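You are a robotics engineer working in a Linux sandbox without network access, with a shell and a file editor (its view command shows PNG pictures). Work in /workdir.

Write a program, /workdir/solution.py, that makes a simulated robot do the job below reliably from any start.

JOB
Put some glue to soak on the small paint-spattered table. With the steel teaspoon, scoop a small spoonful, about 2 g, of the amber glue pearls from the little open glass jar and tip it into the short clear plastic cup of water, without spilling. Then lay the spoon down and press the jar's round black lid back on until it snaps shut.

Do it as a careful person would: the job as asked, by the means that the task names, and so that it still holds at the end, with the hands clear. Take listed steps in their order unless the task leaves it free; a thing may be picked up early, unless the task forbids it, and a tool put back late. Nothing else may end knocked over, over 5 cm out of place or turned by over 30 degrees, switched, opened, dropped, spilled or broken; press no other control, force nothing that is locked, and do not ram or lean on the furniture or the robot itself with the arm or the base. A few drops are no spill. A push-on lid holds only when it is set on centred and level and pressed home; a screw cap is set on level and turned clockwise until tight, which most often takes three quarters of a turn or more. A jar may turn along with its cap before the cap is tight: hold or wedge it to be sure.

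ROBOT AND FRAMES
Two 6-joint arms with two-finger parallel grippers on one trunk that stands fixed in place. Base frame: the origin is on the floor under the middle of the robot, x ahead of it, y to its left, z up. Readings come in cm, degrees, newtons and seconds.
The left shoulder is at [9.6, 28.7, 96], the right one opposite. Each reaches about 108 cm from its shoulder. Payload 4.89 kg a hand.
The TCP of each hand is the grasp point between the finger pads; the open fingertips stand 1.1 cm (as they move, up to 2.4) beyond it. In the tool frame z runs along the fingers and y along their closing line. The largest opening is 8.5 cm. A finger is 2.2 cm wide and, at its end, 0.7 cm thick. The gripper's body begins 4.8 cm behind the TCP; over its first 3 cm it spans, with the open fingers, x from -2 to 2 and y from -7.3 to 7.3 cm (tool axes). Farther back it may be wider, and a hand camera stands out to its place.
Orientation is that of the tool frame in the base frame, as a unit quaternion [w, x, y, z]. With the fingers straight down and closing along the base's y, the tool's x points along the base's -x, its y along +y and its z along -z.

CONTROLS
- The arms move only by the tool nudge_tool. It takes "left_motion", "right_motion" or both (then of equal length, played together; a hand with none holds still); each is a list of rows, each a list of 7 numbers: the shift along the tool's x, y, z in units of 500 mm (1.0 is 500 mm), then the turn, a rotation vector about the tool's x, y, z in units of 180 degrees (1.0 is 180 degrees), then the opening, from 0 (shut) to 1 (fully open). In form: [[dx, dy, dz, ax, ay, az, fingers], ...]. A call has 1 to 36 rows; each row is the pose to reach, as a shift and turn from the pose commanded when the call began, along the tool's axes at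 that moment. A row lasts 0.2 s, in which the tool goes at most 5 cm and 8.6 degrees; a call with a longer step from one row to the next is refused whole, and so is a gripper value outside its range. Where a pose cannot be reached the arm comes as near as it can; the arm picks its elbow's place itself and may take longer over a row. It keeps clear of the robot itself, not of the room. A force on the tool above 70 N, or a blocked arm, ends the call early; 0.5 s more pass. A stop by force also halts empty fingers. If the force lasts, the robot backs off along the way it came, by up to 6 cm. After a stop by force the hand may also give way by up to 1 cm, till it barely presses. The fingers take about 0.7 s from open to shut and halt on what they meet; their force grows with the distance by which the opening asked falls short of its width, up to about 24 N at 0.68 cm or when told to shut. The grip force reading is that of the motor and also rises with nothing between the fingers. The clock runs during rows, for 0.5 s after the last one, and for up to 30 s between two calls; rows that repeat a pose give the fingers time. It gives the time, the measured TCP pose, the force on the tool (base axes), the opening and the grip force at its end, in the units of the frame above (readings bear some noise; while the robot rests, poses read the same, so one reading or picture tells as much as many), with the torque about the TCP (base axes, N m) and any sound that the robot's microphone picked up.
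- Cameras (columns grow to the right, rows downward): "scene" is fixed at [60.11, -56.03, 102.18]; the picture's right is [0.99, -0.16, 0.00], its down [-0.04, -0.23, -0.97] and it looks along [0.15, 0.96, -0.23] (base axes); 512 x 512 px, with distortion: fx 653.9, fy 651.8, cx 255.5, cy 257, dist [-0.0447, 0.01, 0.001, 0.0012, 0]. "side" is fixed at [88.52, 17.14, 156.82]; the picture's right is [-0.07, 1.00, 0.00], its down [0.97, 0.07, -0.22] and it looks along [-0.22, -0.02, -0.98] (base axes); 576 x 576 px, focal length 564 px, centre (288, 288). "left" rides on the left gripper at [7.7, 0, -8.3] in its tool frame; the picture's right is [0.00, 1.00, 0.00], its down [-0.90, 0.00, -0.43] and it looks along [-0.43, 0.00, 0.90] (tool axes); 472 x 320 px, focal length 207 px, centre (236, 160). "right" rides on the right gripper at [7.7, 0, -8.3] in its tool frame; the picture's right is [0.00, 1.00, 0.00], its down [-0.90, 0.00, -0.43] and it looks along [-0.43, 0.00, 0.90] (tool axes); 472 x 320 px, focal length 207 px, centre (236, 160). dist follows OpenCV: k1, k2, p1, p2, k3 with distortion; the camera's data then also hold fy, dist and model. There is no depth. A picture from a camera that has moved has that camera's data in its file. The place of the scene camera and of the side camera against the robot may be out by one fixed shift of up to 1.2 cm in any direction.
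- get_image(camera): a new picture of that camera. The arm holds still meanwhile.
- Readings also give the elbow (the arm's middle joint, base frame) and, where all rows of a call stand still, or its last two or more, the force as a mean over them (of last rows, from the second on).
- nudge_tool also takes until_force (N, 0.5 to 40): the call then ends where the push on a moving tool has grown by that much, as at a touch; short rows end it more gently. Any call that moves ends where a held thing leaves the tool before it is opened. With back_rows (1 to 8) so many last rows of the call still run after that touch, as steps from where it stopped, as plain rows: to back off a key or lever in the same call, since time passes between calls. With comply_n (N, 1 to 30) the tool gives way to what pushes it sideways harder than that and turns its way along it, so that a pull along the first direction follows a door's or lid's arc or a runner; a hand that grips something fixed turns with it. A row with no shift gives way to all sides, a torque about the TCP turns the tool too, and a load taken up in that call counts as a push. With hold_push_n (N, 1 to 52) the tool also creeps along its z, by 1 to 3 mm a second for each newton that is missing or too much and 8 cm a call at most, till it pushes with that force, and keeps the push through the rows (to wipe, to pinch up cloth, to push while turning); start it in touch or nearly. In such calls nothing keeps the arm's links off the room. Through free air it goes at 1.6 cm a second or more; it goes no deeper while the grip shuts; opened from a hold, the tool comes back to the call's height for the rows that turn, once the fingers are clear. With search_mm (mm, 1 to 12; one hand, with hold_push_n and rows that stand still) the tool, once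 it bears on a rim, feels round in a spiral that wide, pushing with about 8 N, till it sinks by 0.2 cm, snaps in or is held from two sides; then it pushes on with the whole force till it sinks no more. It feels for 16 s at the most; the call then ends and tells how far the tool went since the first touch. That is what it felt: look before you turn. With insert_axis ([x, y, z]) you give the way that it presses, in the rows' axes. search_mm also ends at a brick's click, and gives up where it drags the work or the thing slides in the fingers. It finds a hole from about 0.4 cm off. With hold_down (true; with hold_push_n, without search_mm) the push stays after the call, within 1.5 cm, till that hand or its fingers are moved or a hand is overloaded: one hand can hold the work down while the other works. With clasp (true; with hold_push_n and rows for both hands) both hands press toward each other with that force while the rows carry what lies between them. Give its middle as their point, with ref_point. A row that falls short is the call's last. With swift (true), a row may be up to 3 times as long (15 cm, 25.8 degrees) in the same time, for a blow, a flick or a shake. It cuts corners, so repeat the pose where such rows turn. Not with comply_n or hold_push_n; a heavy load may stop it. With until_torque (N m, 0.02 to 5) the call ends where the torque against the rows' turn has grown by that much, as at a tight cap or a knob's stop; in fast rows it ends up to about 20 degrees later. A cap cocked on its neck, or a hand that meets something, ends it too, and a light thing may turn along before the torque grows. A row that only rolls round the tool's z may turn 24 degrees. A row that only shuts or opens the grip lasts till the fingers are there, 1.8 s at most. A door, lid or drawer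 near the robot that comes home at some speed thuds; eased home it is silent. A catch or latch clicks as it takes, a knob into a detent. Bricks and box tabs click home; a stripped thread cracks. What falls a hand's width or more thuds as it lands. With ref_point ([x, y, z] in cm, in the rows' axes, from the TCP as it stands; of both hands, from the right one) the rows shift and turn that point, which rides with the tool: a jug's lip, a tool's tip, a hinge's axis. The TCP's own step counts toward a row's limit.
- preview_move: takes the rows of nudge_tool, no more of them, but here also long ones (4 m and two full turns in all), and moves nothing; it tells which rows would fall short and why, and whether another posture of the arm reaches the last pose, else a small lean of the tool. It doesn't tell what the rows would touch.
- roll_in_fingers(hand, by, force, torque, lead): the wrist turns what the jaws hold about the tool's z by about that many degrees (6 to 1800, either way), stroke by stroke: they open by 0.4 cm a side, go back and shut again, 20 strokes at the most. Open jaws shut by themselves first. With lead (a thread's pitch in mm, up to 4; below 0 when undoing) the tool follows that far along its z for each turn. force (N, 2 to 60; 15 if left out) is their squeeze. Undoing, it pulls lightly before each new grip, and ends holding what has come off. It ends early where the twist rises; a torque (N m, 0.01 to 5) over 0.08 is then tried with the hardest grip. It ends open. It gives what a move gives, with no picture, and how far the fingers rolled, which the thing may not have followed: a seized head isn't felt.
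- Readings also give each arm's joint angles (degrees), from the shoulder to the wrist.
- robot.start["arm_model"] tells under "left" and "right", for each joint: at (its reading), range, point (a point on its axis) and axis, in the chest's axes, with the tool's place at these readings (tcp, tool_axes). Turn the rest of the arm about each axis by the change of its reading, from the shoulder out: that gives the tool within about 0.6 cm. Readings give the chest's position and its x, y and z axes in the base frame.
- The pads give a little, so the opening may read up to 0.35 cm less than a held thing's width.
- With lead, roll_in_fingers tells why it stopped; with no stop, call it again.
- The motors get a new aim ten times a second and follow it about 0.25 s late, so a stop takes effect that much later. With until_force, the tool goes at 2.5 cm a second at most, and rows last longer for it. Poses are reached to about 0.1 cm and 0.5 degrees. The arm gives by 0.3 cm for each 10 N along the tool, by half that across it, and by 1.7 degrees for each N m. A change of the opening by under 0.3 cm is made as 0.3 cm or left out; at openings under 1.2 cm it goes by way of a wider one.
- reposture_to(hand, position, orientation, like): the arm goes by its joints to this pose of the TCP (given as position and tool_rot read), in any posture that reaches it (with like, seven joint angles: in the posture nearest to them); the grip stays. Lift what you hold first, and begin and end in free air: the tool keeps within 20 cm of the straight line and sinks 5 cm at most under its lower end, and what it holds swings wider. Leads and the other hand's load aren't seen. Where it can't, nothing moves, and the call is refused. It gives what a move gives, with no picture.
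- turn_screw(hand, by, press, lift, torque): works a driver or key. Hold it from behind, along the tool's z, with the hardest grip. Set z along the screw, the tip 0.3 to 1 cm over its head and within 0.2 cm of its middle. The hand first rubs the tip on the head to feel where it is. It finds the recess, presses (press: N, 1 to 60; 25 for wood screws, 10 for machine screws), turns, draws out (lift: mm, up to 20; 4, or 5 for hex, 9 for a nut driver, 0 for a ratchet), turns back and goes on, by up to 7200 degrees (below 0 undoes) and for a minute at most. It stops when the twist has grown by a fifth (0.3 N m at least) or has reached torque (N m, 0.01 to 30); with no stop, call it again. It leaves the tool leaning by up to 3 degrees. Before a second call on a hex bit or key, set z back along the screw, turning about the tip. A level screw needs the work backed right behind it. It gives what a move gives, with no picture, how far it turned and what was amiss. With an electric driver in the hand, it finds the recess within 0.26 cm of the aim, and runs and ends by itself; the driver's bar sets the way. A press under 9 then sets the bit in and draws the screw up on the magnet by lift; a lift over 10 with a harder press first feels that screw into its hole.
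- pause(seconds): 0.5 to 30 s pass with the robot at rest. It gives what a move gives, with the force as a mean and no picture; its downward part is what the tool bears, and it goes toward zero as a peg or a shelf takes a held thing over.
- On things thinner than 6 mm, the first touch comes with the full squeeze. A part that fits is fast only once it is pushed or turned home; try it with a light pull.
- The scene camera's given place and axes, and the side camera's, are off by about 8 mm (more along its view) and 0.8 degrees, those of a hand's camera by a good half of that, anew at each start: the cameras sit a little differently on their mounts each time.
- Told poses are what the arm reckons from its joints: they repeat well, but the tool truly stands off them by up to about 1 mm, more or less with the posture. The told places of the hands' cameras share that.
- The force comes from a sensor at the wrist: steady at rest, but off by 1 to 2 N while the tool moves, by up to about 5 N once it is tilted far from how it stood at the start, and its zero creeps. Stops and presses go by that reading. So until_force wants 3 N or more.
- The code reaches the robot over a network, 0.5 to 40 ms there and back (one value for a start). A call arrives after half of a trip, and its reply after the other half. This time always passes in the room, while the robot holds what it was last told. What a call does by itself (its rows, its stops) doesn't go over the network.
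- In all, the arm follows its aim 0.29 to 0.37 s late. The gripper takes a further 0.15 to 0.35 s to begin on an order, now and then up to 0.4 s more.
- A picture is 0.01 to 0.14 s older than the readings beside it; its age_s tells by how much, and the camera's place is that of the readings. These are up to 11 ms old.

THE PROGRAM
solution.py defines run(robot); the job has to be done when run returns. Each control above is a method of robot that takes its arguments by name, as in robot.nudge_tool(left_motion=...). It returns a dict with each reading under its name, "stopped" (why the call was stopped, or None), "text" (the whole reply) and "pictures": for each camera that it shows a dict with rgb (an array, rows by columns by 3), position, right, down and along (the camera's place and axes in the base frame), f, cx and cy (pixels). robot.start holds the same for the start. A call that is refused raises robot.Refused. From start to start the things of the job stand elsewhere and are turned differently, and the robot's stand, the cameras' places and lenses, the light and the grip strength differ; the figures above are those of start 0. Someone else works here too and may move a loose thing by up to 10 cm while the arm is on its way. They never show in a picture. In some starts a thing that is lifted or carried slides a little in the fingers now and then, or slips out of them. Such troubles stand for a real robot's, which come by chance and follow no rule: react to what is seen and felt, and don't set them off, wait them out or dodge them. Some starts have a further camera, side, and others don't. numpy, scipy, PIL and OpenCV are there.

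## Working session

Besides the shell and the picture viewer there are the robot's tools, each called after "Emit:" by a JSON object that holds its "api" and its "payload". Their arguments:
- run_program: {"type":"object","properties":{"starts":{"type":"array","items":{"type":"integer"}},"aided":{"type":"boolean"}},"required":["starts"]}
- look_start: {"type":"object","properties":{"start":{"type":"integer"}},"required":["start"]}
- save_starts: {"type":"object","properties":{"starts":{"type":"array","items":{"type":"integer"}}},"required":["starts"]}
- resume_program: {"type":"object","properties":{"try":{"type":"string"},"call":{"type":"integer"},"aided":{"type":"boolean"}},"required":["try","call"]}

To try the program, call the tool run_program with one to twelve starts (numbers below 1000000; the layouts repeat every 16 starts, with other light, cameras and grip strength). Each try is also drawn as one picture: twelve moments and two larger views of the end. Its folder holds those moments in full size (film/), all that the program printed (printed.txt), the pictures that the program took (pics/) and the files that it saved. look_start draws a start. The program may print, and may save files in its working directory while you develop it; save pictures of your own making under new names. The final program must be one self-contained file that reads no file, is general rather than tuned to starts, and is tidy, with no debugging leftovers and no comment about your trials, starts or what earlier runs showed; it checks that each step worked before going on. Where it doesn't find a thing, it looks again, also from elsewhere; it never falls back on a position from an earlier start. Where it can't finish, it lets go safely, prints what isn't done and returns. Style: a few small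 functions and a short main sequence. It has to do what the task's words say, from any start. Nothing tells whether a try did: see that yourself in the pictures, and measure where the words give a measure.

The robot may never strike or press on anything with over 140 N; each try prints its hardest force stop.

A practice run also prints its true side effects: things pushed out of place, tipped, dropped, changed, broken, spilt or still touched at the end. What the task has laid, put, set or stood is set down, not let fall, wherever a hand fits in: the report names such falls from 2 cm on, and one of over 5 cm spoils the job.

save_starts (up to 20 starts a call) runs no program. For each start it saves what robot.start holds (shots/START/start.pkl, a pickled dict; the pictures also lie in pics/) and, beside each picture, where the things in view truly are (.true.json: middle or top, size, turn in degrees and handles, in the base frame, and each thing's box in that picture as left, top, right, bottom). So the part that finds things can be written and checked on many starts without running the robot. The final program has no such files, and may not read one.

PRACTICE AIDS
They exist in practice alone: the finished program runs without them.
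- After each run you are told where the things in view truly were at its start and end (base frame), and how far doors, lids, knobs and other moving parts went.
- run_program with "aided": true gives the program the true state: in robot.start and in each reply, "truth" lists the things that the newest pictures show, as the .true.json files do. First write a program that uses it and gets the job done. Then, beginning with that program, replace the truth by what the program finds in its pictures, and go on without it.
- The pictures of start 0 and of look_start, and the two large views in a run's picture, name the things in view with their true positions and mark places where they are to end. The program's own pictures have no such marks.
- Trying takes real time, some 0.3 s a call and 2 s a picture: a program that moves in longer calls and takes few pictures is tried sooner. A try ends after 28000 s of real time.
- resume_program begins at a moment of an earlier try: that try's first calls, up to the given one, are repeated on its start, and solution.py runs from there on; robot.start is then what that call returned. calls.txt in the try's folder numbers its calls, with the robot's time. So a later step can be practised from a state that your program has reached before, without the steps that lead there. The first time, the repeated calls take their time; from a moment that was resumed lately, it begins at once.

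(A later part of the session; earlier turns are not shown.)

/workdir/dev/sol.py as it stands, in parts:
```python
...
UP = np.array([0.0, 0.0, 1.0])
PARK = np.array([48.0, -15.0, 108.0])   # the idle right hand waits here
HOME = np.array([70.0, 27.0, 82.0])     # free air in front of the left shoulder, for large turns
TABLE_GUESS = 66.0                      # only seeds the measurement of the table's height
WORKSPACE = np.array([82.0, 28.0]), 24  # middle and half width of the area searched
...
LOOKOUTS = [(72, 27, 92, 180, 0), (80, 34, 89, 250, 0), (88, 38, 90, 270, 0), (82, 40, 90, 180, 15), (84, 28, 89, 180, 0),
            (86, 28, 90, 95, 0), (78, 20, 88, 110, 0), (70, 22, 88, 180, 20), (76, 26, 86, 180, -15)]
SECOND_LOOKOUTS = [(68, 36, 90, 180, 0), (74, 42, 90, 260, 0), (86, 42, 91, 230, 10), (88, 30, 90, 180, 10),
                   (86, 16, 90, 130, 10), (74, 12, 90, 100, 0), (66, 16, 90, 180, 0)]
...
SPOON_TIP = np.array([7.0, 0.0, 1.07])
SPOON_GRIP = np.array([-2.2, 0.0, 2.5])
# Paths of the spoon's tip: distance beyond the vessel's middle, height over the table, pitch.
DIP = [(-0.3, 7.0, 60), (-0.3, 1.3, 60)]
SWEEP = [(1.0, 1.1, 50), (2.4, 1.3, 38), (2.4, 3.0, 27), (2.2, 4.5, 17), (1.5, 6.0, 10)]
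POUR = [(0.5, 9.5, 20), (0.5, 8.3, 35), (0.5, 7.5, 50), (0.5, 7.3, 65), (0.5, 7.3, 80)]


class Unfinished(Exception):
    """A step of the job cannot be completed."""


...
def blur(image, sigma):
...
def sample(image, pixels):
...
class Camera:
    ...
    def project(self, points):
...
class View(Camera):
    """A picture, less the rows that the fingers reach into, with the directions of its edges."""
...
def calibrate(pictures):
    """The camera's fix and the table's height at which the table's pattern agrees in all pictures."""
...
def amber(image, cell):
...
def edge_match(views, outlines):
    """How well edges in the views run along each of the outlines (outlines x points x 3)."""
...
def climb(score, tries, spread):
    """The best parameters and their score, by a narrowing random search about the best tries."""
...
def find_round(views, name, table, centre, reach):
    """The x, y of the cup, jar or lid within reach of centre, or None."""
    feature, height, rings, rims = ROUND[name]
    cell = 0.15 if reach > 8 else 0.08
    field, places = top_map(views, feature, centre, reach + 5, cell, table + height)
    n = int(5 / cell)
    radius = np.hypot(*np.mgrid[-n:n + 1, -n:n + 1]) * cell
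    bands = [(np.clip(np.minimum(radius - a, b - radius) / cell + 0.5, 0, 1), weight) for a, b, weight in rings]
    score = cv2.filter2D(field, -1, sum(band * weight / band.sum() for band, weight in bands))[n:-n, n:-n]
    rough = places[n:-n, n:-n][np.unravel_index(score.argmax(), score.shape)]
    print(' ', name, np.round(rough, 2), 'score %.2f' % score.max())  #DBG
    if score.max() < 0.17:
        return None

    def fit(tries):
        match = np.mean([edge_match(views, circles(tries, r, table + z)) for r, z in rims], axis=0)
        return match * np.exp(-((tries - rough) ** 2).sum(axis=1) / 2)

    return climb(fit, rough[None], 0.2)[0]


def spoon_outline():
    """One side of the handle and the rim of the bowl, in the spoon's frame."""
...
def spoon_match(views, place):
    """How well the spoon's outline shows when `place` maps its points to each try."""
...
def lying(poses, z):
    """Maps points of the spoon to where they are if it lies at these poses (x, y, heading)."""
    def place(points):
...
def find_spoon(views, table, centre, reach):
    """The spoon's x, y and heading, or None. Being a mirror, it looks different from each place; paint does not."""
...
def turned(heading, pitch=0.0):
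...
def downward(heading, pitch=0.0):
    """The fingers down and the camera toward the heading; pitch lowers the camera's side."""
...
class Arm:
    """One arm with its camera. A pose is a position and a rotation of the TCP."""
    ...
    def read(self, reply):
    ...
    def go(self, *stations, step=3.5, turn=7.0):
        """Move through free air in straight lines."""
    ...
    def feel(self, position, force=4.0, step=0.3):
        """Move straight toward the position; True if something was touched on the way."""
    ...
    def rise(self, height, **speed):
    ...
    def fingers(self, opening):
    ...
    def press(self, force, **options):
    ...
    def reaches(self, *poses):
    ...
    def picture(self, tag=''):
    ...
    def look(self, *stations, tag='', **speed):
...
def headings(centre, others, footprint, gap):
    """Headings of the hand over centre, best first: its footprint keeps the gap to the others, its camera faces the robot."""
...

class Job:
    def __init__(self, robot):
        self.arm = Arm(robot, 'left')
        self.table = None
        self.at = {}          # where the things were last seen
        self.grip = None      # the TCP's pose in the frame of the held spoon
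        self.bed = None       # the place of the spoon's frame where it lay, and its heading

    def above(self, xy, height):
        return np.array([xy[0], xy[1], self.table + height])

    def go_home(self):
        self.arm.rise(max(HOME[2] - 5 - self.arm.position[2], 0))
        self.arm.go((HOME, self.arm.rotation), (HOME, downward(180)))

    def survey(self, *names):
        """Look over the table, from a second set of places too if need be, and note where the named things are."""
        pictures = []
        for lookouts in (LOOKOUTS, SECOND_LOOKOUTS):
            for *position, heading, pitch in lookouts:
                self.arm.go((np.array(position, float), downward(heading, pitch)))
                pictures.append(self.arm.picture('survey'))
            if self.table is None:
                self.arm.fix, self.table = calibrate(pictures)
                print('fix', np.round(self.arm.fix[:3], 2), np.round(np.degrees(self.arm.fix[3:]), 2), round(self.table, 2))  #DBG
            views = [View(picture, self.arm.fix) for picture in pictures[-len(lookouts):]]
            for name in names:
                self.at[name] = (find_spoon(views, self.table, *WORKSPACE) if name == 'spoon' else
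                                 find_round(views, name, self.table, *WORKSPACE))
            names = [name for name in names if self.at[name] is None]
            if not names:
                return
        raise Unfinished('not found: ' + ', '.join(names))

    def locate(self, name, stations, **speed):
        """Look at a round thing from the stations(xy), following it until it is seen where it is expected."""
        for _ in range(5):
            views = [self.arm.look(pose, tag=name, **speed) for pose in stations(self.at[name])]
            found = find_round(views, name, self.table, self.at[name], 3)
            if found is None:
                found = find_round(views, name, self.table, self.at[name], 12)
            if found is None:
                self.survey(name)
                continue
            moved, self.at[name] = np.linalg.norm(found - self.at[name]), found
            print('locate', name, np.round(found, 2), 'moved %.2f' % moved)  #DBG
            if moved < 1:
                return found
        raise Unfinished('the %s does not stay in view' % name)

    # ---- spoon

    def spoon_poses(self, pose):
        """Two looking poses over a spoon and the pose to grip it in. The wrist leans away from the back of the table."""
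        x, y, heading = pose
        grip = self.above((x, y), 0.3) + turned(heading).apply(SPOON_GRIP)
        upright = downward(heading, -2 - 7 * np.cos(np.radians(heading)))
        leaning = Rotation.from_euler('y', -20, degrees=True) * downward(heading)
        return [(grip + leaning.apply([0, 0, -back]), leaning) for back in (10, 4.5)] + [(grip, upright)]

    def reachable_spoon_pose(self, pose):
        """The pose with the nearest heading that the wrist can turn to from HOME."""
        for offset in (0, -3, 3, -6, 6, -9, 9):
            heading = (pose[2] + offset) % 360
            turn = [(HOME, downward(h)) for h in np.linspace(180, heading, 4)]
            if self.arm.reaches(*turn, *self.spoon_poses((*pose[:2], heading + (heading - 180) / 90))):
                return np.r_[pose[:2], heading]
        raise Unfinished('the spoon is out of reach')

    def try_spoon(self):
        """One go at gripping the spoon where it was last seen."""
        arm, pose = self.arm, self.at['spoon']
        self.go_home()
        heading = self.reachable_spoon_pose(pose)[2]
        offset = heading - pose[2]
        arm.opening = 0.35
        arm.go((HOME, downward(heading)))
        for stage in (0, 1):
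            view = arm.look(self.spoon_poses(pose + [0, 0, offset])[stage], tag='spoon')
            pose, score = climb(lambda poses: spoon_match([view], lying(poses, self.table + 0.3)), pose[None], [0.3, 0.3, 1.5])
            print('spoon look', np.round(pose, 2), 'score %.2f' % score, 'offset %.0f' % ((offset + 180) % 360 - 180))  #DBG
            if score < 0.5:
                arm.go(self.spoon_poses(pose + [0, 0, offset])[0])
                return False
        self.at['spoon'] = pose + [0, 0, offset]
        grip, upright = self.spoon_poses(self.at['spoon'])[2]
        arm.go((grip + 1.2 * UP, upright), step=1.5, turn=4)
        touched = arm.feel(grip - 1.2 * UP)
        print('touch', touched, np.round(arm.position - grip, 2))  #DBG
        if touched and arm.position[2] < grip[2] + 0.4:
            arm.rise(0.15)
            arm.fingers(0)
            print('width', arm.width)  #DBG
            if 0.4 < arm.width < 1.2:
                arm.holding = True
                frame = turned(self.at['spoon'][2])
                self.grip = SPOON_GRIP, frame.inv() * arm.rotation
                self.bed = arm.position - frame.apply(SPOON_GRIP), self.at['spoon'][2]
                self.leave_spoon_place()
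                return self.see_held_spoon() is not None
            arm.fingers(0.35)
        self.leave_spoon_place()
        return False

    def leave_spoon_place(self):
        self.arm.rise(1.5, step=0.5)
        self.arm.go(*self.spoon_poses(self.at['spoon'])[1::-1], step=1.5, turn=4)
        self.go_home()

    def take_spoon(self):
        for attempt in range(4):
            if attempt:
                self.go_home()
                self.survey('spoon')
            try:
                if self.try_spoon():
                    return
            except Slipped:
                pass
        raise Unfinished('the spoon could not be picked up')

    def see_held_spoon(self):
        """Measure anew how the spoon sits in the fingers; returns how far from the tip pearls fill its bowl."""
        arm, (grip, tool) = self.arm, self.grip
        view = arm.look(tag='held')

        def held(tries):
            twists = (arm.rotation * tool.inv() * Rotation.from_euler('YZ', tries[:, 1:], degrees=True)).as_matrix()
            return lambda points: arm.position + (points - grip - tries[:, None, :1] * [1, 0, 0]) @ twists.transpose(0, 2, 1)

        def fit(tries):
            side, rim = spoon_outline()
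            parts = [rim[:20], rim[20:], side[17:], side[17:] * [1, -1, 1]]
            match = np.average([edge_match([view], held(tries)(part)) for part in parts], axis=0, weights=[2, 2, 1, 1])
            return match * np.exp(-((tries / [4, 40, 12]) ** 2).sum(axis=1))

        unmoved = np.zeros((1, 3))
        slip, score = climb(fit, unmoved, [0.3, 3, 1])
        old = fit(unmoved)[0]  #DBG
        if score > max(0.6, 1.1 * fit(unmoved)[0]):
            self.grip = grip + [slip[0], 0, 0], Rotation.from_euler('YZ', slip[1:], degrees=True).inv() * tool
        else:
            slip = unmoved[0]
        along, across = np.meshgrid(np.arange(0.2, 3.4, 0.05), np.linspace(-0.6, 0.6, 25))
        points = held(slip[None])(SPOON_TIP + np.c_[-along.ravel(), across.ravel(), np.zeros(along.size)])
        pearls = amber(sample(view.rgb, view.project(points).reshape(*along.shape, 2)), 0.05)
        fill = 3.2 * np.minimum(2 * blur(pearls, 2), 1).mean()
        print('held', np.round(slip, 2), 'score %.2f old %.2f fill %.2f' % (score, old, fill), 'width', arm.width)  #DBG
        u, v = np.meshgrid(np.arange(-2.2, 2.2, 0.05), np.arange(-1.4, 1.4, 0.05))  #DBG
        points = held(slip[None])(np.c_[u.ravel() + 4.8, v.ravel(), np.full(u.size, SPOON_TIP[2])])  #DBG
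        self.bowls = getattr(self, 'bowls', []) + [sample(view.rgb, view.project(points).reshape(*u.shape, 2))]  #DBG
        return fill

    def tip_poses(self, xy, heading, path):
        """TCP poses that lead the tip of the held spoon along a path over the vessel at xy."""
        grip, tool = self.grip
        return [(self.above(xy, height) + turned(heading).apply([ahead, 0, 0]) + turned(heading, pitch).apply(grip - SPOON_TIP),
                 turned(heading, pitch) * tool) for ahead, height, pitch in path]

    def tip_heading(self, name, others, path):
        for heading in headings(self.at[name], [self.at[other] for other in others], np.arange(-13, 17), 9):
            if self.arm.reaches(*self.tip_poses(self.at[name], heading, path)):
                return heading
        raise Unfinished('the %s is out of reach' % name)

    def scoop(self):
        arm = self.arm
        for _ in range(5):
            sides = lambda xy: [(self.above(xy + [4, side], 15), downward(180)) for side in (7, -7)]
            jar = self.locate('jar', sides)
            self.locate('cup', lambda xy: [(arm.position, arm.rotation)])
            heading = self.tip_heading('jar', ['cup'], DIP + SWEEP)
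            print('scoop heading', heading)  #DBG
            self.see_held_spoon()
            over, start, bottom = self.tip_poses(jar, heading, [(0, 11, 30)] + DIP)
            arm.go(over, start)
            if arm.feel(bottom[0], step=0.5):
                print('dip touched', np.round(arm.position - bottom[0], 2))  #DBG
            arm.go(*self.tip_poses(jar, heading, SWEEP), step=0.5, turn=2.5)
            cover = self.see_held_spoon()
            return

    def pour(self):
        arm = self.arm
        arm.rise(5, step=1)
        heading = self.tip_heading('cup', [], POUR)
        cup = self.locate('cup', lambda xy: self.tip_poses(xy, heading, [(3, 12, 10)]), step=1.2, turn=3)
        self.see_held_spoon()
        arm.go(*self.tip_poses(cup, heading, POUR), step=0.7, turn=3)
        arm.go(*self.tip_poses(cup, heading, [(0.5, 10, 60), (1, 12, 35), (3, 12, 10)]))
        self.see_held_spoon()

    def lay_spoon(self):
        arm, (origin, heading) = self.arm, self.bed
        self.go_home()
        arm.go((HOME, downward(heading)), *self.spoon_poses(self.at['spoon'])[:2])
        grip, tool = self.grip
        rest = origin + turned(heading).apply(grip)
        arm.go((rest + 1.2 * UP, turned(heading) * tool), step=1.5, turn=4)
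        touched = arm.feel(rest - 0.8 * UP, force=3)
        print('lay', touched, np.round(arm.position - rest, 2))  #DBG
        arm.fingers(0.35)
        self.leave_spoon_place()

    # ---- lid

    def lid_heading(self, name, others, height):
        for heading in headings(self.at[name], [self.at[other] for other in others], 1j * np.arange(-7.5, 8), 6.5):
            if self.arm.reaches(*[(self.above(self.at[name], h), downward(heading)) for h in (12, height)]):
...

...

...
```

View /workdir/v.png

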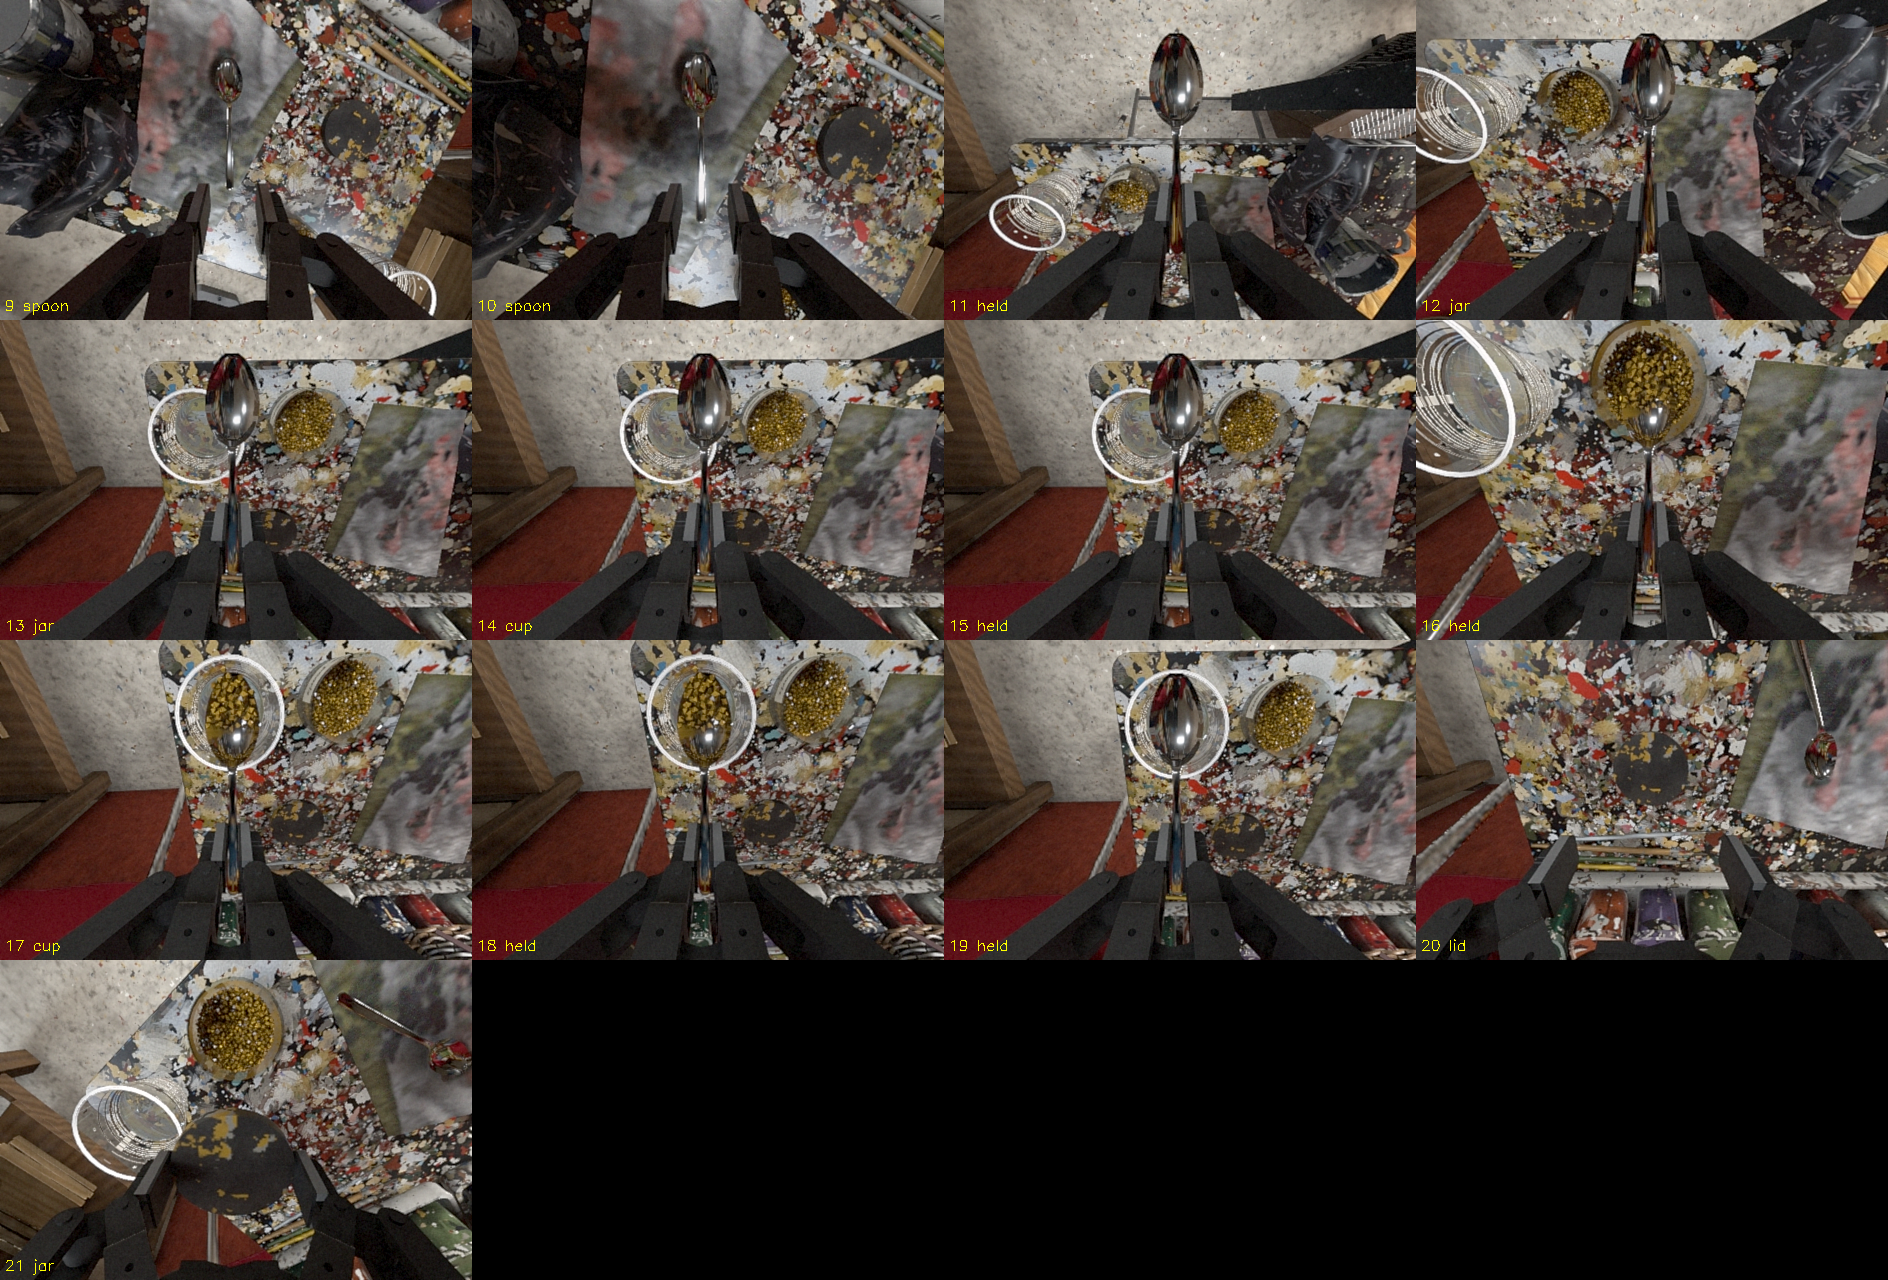

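```bash
cd /workdir && ls shots/0 shots/0/pics; python3 - <<'E'
import json,glob
for s in range(16):
    d={}
    for f in glob.glob(f'shots/{s}/pics/*.true.json'):
        j=json.load(open(f))
        if s==0 and not d: print(json.dumps(j)[:1500])
        for t in (j if isinstance(j,list) else j.get('things',[])):
            d[t['name']]=t
    def g(k):
        for n,t in d.items():
            if k in n: return t
    out=[]
    for k in ('palette','spoon','pearls jar','cup','lid','table'):
        t=g(k)
        if t: out.append('%s %s %s'%(k,[round(v,1) for v in (t.get('middle') or t.get('top'))[:2]], round(t.get('turn',0)) if k in('spoon','table') else ''))
    print(s,' | '.join(out))
E
```

```text
shots/0:
pics
start.pkl

shots/0/pics:
000_left.json
000_left.png
000_left.true.json
000_right.json
000_right.png
000_right.true.json
000_scene.json
000_scene.png
000_scene.true.json
000_side.json
000_side.png
000_side.true.json
{"time_s": 0.0, "things": [{"name": "teaspoon", "centre": [87.2, 32.5, 67.1], "size": [14.0, 2.9, 1.4], "yaw": 25.0, "tilt": 1, "foot_top_z": [66.3, 67.9], "handles": [[85.4, 31.7, 67.0]], "box": [368, 375, 410, 463]}, {"name": "glue pearls jar", "centre": [77.7, 21.0, 68.5], "size": [6.8, 6.8, 5.0], "yaw": -48.0, "tilt": 0, "foot_top_z": [66.0, 71.0], "box": [295, 325, 341, 372]}, {"name": "plastic water cup", "centre": [78.0, 11.0, 69.9], "size": [7.4, 7.4, 7.8], "yaw": -90.0, "tilt": 0, "foot_top_z": [66.0, 73.8], "box": [225, 316, 277, 368]}, {"name": "square-headed lily slat", "centre": [60.6, 65.9, 98.2], "size": [8.0, 47.9, 1.9], "yaw": 0.0, "tilt": 78, "foot_top_z": [74.5, 121.8]}, {"name": "coppered lily slat", "centre": [52.5, 65.9, 97.9], "size": [7.9, 47.3, 1.9], "yaw": 0.0, "tilt": 78, "foot_top_z": [74.5, 121.3]}, {"name": "pale lily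 slat", "centre": [69.1, 65.9, 98.1], "size": [8.6, 47.8, 1.9], "yaw": 0.0, "tilt": 78, "foot_top_z": [74.5, 121.7]}, {"name": "water lily slat", "centre": [44.5, 65.9, 97.9], "size": [7.5, 47.3, 1.9], "yaw": 0.0, "tilt": 78, "foot_top_z": [74.5, 121.3]}, {"name": "paint rag", "centre": [78.3, 45.6, 67.9], "corners": [[85.9, 47.2, 68.8], [72.1, 52.1, 66.8], [70.0, 44.1, 65.7], [83.7, 41.1, 66.4]], "top_z": 70.7, "own_corners": [[70.0, 44.1, 65.7], [83.7, 41.1, 66.4], [86.0, 46.0, 66.4], [73.0, 49.4, 66.1]], "lies_open": 0.36, "box": [435, 314, 514, 420]}, {"name": "grape slat", "centre": [77.9, 65.9, 98.0], "size": [8.6, 47.6, 1.9], Traceback (most recent call last):
  File "<stdin>", line 15, in <module>
TypeError: 'NoneType' object is not subscriptable
```

```bash
cd /workdir && cat > dev/lay.py <<'E'
import json,glob
for s in range(16):
    d={}
    for f in glob.glob(f'shots/{s}/pics/*.true.json'):
        for t in json.load(open(f))['things']: d[t['name']]=t
    if s==0: print(list(d))
    out=[]
    for k in ('palette','teaspoon','pearls jar','water cup','lid','table'):
        for n,t in d.items():
            if k in n and 'centre' in t: out.append('%s %s %s'%(k,t['centre'][:2], round(t.get('yaw',0)) if k in('teaspoon','table') else '')); break
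    print(s,' | '.join(out))
E
python3 dev/lay.py
```

```text
['teaspoon', 'glue pearls jar', 'plastic water cup', 'square-headed lily slat', 'coppered lily slat', 'pale lily slat', 'water lily slat', 'paint rag', 'grape slat', 'laurel slat', 'rinsing mug', 'plastic palette', 'silvered olive slat']
0 palette [89.3, 37.0]  | teaspoon [87.2, 32.5] 25 | pearls jar [77.7, 21.0]  | water cup [78.0, 11.0] 
1 palette [84.3, 37.0]  | teaspoon [82.7, 31.0] -176 | pearls jar [75.0, 22.0]  | water cup [76.4, 12.1]  | lid [88.0, 19.0] 
2 palette [79.3, 37.0]  | teaspoon [76.3, 35.3] 160 | pearls jar [67.3, 21.2]  | water cup [68.0, 11.0] 
3 palette [79.3, 37.0]  | teaspoon [82.9, 35.5] -161 | pearls jar [67.5, 20.9]  | water cup [68.0, 11.0]  | lid [83.0, 19.0] 
4 palette [84.3, 37.0]  | teaspoon [78.8, 36.0] 18 | pearls jar [71.7, 22.8]  | water cup [73.4, 12.7] 
5 palette [84.3, 37.0]  | teaspoon [88.0, 32.6] 159 | pearls jar [77.4, 21.5]  | water cup [73.0, 11.0] 
6 palette [79.3, 37.0]  | teaspoon [75.6, 31.9] 1 | pearls jar [72.0, 21.3]  | water cup [65.8, 10.2]  | lid [99.6, 7.8] 
7 palette [84.3, 37.0]  | teaspoon [83.9, 32.2] 11 | pearls jar [78.3, 21.8]  | water cup [71.0, 10.8] 
8 palette [79.3, 37.0]  | teaspoon [84.0, 34.5] 51 | pearls jar [70.0, 22.0]  | water cup [70.5, 13.3] 
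9 palette [84.3, 37.0]  | teaspoon [88.1, 32.9] -132 | pearls jar [75.0, 22.0]  | water cup [75.7, 11.1] 
10 palette [79.3, 37.0]  | teaspoon [80.5, 37.1] 99 | pearls jar [70.0, 22.0]  | water cup [72.6, 11.6] 
11 palette [89.3, 37.0]  | teaspoon [94.4, 38.7] -13 | pearls jar [90.0, 9.7]  | water cup [76.1, 12.7] 
12 palette [84.3, 37.0]  | teaspoon [88.4, 36.6] 56 | pearls jar [70.3, 22.6]  | water cup [74.4, 11.2]  | lid [88.0, 19.0] 
13 teaspoon [88.8, 40.4] -9 | pearls jar [72.8, 23.4]  | water cup [77.6, 10.5]  | lid [88.0, 19.0] 
14 teaspoon [85.0, 39.0] 10 | pearls jar [72.6, 28.1]  | water cup [80.8, 14.5] 
15 teaspoon [89.4, 41.7] -68 | pearls jar [76.4, 24.7]  | water cup [71.3, 14.1] 
```

```bash
cd /workdir && cp dev/sol.py dev/sol_v1.py && python3 - <<'E'
s=open('dev/sol.py').read()
a=s.index('# Paths of the spoon'); b=s.index('class Unfinished')
s=s[:a]+'''# Paths of the spoon's tip: distance beyond the vessel's middle, height over the table, pitch.
CARRY = [(2.5, 10.5, 12)]
DIP = [(0.0, 11.0, 30), (-0.3, 7.0, 60), (-0.3, 1.3, 60)]
SWEEP = [(1.0, 1.1, 50), (2.3, 1.3, 38), (2.3, 2.8, 28), (1.9, 4.0, 26)]
POUR = [(0.0, 9.3, 20), (-0.3, 8.3, 35), (-0.3, 7.5, 50), (-0.3, 7.3, 65), (-0.3, 7.3, 80)]
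FILL = 1.3, 1.72                        # pearls reaching this far from the tip weigh about 2 g


'''+s[b:]
a=s.index('class Job:')
s=s[:a]+'''class Job:
    def __init__(self, robot):
        self.arm = Arm(robot, 'left')
        self.table = None     # its height
        self.hub = None       # free air over the table, for large turns
        self.at = {}          # where the things were last seen
        self.grip = None      # the TCP's pose in the frame of the held spoon
        self.bed = None       # the place of the spoon's frame where it lay, and its heading

    def above(self, xy, height):
        return np.array([xy[0], xy[1], self.table + height])

    def go_to_hub(self, heading=180):
        arm = self.arm
        if arm.position[2] < self.hub[2] - 1:
            arm.rise(self.hub[2] - arm.position[2])
        arm.go((self.hub, arm.rotation), (self.hub, downward(180)))
        arm.go((self.hub, downward(heading)))

    def survey(self, *names):
        """Look over the table, from a second set of places too if need be, and note where the named things are."""
        pictures = []
        if self.hub is not None:
            self.go_to_hub()
        for lookouts in (LOOKOUTS, SECOND_LOOKOUTS):
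            for *position, heading, pitch in lookouts:
                self.arm.go((np.array(position, float), downward(heading, pitch)))
                pictures.append(self.arm.picture('survey'))
            if self.table is None:
                self.arm.fix, self.table = calibrate(pictures)
                print('fix', np.round(self.arm.fix[:3], 2), np.round(np.degrees(self.arm.fix[3:]), 2), round(self.table, 2))  #DBG
            views = [View(picture, self.arm.fix) for picture in pictures[-len(lookouts):]]
            for name in names:
                self.at[name] = (find_spoon(views, self.table, *WORKSPACE) if name == 'spoon' else
                                 find_round(views, name, self.table, *WORKSPACE))
            names = [name for name in names if self.at[name] is None]
            if not names:
                return
        raise Unfinished('not found: ' + ', '.join(names))

    def find_things(self):
        self.survey('spoon', 'jar', 'cup', 'lid')
        self.hub = self.above([np.mean([place[0] for place in self.at.values()]) - 2, self.at['spoon'][1] - 2], 13)

    def locate(self, name, stations, **speed):
        """Look at a round thing from the stations(xy), following it until it is seen where it is expected."""
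        for _ in range(5):
            views = [self.arm.look(pose, tag=name, **speed) for pose in stations(self.at[name])]
            found = find_round(views, name, self.table, self.at[name], 3)
            if found is None:
                found = find_round(views, name, self.table, self.at[name], 12)
            if found is None:
                self.survey(name)
                continue
            moved, self.at[name] = np.linalg.norm(found - self.at[name]), found
            print('locate', name, np.round(found, 2), 'moved %.2f' % moved)  #DBG
            if moved < 1:
                return found
        raise Unfinished('the %s does not stay in view' % name)

    # ---- spoon

    def spoon_poses(self, pose):
        """Two looking poses over a spoon and the pose to grip it in. The wrist leans away from the back of the table."""
        x, y, heading = pose
        grip = self.above((x, y), 0.3) + turned(heading).apply(SPOON_GRIP)
        upright = downward(heading, -2 - 7 * np.cos(np.radians(heading)))
        leaning = Rotation.from_euler('y', -20, degrees=True) * downward(heading)
        return [(grip + leaning.apply([0, 0, -back]), leaning) for back in (10, 4.5)] + [(grip, upright)]

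    def reachable_heading(self, pose):
        """The heading nearest to the spoon's that the wrist can turn to from the hub."""
        for offset in (0, -3, 3, -6, 6, -9, 9):
            heading = (pose[2] + offset) % 360
            turn = [(self.hub, downward(h)) for h in np.linspace(180, heading + (heading - 180) / 90, 4)]
            if self.arm.reaches(*turn, *self.spoon_poses((*pose[:2], heading + (heading - 180) / 90))):
                return heading
        raise Unfinished('the spoon is out of reach')

    def try_spoon(self):
        """One go at gripping the spoon where it was last seen."""
        arm, pose = self.arm, self.at['spoon']
        arm.opening = 0.35
        self.go_to_hub()
        heading = self.reachable_heading(pose)
        offset = heading - pose[2]
        arm.go((self.hub, downward(heading)))
        for stage in (0, 1):
            view = arm.look(self.spoon_poses(pose + [0, 0, offset])[stage], tag='spoon')
            pose, score = climb(lambda poses: spoon_match([view], lying(poses, self.table + 0.3)), pose[None], [0.3, 0.3, 1.5])
            print('spoon look', np.round(pose, 2), 'score %.2f' % score, 'offset %.0f' % ((offset + 180) % 360 - 180))  #DBG
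            if score < 0.5:
                arm.go(self.spoon_poses(pose + [0, 0, offset])[0])
                return False
        self.at['spoon'] = pose + [0, 0, offset]
        grip, upright = self.spoon_poses(self.at['spoon'])[2]
        arm.go((grip + 1.2 * UP, upright), step=1.5, turn=4)
        touched = arm.feel(grip - 1.2 * UP)
        print('touch', touched, np.round(arm.position - grip, 2))  #DBG
        if touched and arm.position[2] < grip[2] + 0.4:
            arm.rise(0.15)
            arm.fingers(0)
            print('width', arm.width)  #DBG
            if 0.4 < arm.width < 1.2:
                arm.holding = True
                frame = turned(self.at['spoon'][2])
                self.grip = SPOON_GRIP, frame.inv() * arm.rotation
                self.bed = arm.position - frame.apply(SPOON_GRIP), self.at['spoon'][2]
                self.leave_spoon_place()
                return self.see_held_spoon() is not None
            arm.fingers(0.35)
        self.leave_spoon_place()
        return False

    def leave_spoon_place(self):
        self.arm.rise(1.5, step=0.5)
        self.arm.go(*self.spoon_poses(self.at['spoon'])[1::-1], step=1.5, turn=4)
        self.go_to_hub()

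    def take_spoon(self):
        for _ in range(4):
            if self.try_spoon():
                return
            self.survey('spoon')
        raise Unfinished('the spoon could not be picked up')

    def see_held_spoon(self):
        """Measure anew how the spoon sits in the fingers; returns how far from the tip pearls fill its bowl."""
        arm, (grip, tool) = self.arm, self.grip
        view = arm.look(tag='held')

        def held(tries):
            twists = (arm.rotation * tool.inv() * Rotation.from_euler('YZ', tries[:, 1:], degrees=True)).as_matrix()
            return lambda points: arm.position + (points - grip - tries[:, None, :1] * [1, 0, 0]) @ twists.transpose(0, 2, 1)

        def fit(tries):
            side, rim = spoon_outline()
            parts = [rim[:20], rim[20:], side[17:], side[17:] * [1, -1, 1]]
            match = np.average([edge_match([view], held(tries)(part)) for part in parts], axis=0, weights=[2, 2, 1, 1])
            return match * np.exp(-((tries / [4, 40, 12]) ** 2).sum(axis=1))

        unmoved = np.zeros((1, 3))
        slip, score = climb(fit, unmoved, [0.3, 3, 1])
        old, raw = fit(unmoved)[0], slip  #DBG
        if score > max(0.6, 1.25 * fit(unmoved)[0]):
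            self.grip = grip + [slip[0], 0, 0], Rotation.from_euler('YZ', slip[1:], degrees=True).inv() * tool
        else:
            slip = unmoved[0]
        along, across = np.meshgrid(np.arange(0.2, 3.4, 0.05), np.linspace(-0.6, 0.6, 25))
        points = held(slip[None])(SPOON_TIP + np.c_[-along.ravel(), across.ravel(), np.zeros(along.size)])
        pearls = amber(sample(view.rgb, view.project(points).reshape(*along.shape, 2)), 0.05)
        fill = 3.2 * np.minimum(2 * blur(pearls, 2), 1).mean()
        print('held', np.round(raw, 1), '*' * slip.any(), '%.2f/%.2f fill %.2f' % (score, old, fill), arm.width)  #DBG
        u, v = np.meshgrid(np.arange(-2.2, 2.2, 0.05), np.arange(-1.4, 1.4, 0.05))  #DBG
        points = held(slip[None])(np.c_[u.ravel() + 4.8, v.ravel(), np.full(u.size, SPOON_TIP[2])])  #DBG
        self.bowls = getattr(self, 'bowls', []) + [sample(view.rgb, view.project(points).reshape(*u.shape, 2))]  #DBG
        return fill

    def tip_poses(self, xy, heading, path):
        """TCP poses that lead the tip of the held spoon along a path over the vessel at xy."""
        grip, tool = self.grip
        return [(self.above(xy, height) + turned(heading).apply([ahead, 0, 0]) + turned(heading, pitch).apply(grip - SPOON_TIP),
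                 turned(heading, pitch) * tool) for ahead, height, pitch in path]

    def tip_heading(self, name, others, path):
        for heading in headings(self.at[name], [self.at[other] for other in others], np.arange(-13, 17), 9):
            if self.arm.reaches(*self.tip_poses(self.at[name], heading, path)):
                return heading
        raise Unfinished('the %s is out of reach' % name)

    def try_scoop(self):
        """One stroke through the pearls; what is too much is tipped back, a little at a time. True if the rest is right."""
        arm = self.arm
        jar = self.locate('jar', lambda xy: [(self.above(xy + [4, side], 15), downward(180)) for side in (7, -7)])
        self.locate('cup', lambda xy: [(arm.position, arm.rotation)])
        self.see_held_spoon()
        heading = self.tip_heading('jar', ['cup'], DIP + SWEEP)
        print('scoop heading', heading)  #DBG
        over, start, bottom = self.tip_poses(jar, heading, DIP)
        arm.go(over, start)
        if arm.feel(bottom[0], step=0.5):
            print('dip touched', np.round(arm.position - bottom[0], 2))  #DBG
            arm.go(start, over, step=1.5)
            return False
        arm.go(*self.tip_poses(jar, heading, SWEEP), step=0.5, turn=2.5)
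        for pitch in np.arange(34, 56, 2):
            arm.go(*self.tip_poses(jar, heading, [(1.5, 4.0, pitch)]), step=1, turn=1.5)
            arm.go(*self.tip_poses(jar, heading, [(1.5, 5.5, 25), (2.0, 7.5, 15)]), step=1, turn=3)
            print('pitch', pitch, end=' ')  #DBG
            fill = self.see_held_spoon()
            if fill < FILL[1]:
                break
            arm.go(*self.tip_poses(jar, heading, [(1.5, 5.5, 25)]), step=1, turn=3)
        done = FILL[0] < fill < FILL[1]
        if not done:
            arm.go(*self.tip_poses(jar, heading, [(1.5, 5.5, 25), (0.0, 4.5, 50), (0.0, 4.5, 75), (0.0, 8.0, 50)]), step=1, turn=4)
        arm.go(*self.tip_poses(jar, heading, CARRY), step=1, turn=3)
        return done

    def scoop(self):
        if not any(self.try_scoop() for _ in range(6)):
            raise Unfinished('no spoonful of the right size was scooped')

    def pour(self):
        arm = self.arm
        heading = self.tip_heading('cup', [], CARRY + POUR)
        cup = self.locate('cup', lambda xy: self.tip_poses(xy, heading, CARRY), step=1.2, turn=3)
        self.see_held_spoon()
        arm.go(*self.tip_poses(cup, heading, POUR), step=0.7, turn=3)
        arm.go(*self.tip_poses(cup, heading, [(0.0, 10, 60), (1.0, 11, 35)] + CARRY))
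        self.see_held_spoon()

    def lay_spoon(self):
        arm, (origin, heading) = self.arm, self.bed
        self.go_to_hub(heading)
        self.see_held_spoon()
        arm.go(*self.spoon_poses(self.at['spoon'])[:2])
        grip, tool = self.grip
        rest = origin + turned(heading).apply(grip)
        arm.go((rest + 1.2 * UP, turned(heading) * tool), step=1.5, turn=4)
        touched = arm.feel(rest - 0.8 * UP, force=3)
        print('lay', touched, np.round(arm.position - rest, 2))  #DBG
        arm.fingers(0.35)
        self.leave_spoon_place()

    # ---- lid

    def lid_heading(self, name, others, height):
        for heading in headings(self.at[name], [self.at[other] for other in others], 1j * np.arange(-7.5, 8), 6.5):
            if self.arm.reaches(*[(self.above(self.at[name], h), downward(heading)) for h in (12, height)]):
                return heading
        raise Unfinished('the %s is out of reach' % name)

    def take_lid(self):
        arm = self.arm
        arm.opening = 1.0
        heading = self.lid_heading('lid', ['jar', 'cup'], 1)
        back = turned(heading).apply([1, 0, 0])[:2]
        lid = self.locate('lid', lambda xy: [(self.above(xy - 2 * back, 11), downward(heading))])
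        arm.go((self.above(lid, 10), downward(heading)), (self.above(lid, 3), downward(heading)))
        touched = arm.feel(self.above(lid, 0.3))
        print('lid touch', touched, np.round(arm.position - self.above(lid, 0), 2), 'heading', heading)  #DBG
        arm.rise(0.6)
        arm.fingers(0.75)
        print('width', arm.width)  #DBG
        arm.holding = True
        self.lid_offset = arm.rotation.inv().apply(self.above(lid, 0) - arm.position)
        arm.rise(10, step=1.5)

    def set_lid(self):
        arm = self.arm
        heading = self.lid_heading('jar', ['cup'], 5)
        rotation, back = downward(heading), turned(heading).apply([1, 0, 0])[:2]
        jar = self.locate('jar', lambda xy: [(self.above(xy - 7 * back, 11.5), rotation)])
        offset = rotation.apply([self.lid_offset[0], 0, 0])
        arm.go((self.above(jar, 11) - offset, rotation), (self.above(jar, 7.8) - offset, rotation), step=1.5)
        touched = arm.feel(self.above(jar, 5) - offset, force=3, step=0.2)
        gap = lambda: arm.position[2] - self.lid_offset[2] - self.table
        print('set', touched, np.round(arm.position - self.above(jar, 0), 2), 'gap %.2f' % gap(), 'heading', heading, arm.width)  #DBG
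        for search in (3, 3, 5):
            if gap() > 4.7:
                arm.press(9, search_mm=search)
                print('search', search, np.round(arm.position - self.above(jar, 0), 2), 'gap %.2f' % gap(), 'snap' in arm.text)  #DBG
        self.at['jar'] = (arm.position + offset)[:2]
        arm.fingers(1.0)
        arm.rise(4)

    def press_lid(self):
        arm = self.arm
        arm.fingers(0)
        arm.go((self.above(self.at['jar'], 9), arm.rotation))
        touched = arm.feel(self.above(self.at['jar'], 6.5))
        print('top', touched, np.round(arm.position[2] - self.table, 2))  #DBG
        for force in (20, 35, 50):
            arm.press(force)
            print('press', force, np.round(arm.position[2] - self.table, 2), 'snap' in arm.text)  #DBG
            if 'snap' in arm.text:
                break
        arm.rise(6)
        arm.look((self.above(self.at['jar'], 13), arm.rotation), tag='end')  #DBG


def run(robot):
    Arm(robot, 'right').go((PARK, downward(180)))
    job = Job(robot)
    try:
        job.find_things()
        job.take_spoon()
        job.scoop()
        job.pour()
        job.lay_spoon()
        job.take_lid()
        job.set_lid()
        job.press_lid()
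        job.go_to_hub()
    except Unfinished as problem:
        print('Not done:', problem)
    except Slipped:  #DBG
        print('SLIPPED', job.arm.text); job.arm.look(tag='slipped')  #DBG
    finally:  #DBG
        pickle.dump((job.arm.shots, job.arm.fix, job.table, getattr(job, 'bowls', [])), open('shots.pkl', 'wb'))  #DBG
'''
s=s.replace("HOME = np.array([70.0, 27.0, 82.0])     # free air in front of the left shoulder, for large turns\n","")
s=s.replace("        print(' ', name, np.round(rough, 2), 'score %.2f' % score.max())  #DBG\n","")
s=s.replace("    print(' ', name, np.round(rough, 2), 'score %.2f' % score.max())  #DBG\n","    print('(%s %.2f)' % (name, score.max()), end=' ')  #DBG\n")
open('dev/sol.py','w').write(s)
E
grep -n HOME dev/sol.py; cp dev/sol.py solution.py; python3 -c "import solution"
```

```text
(no output)
```

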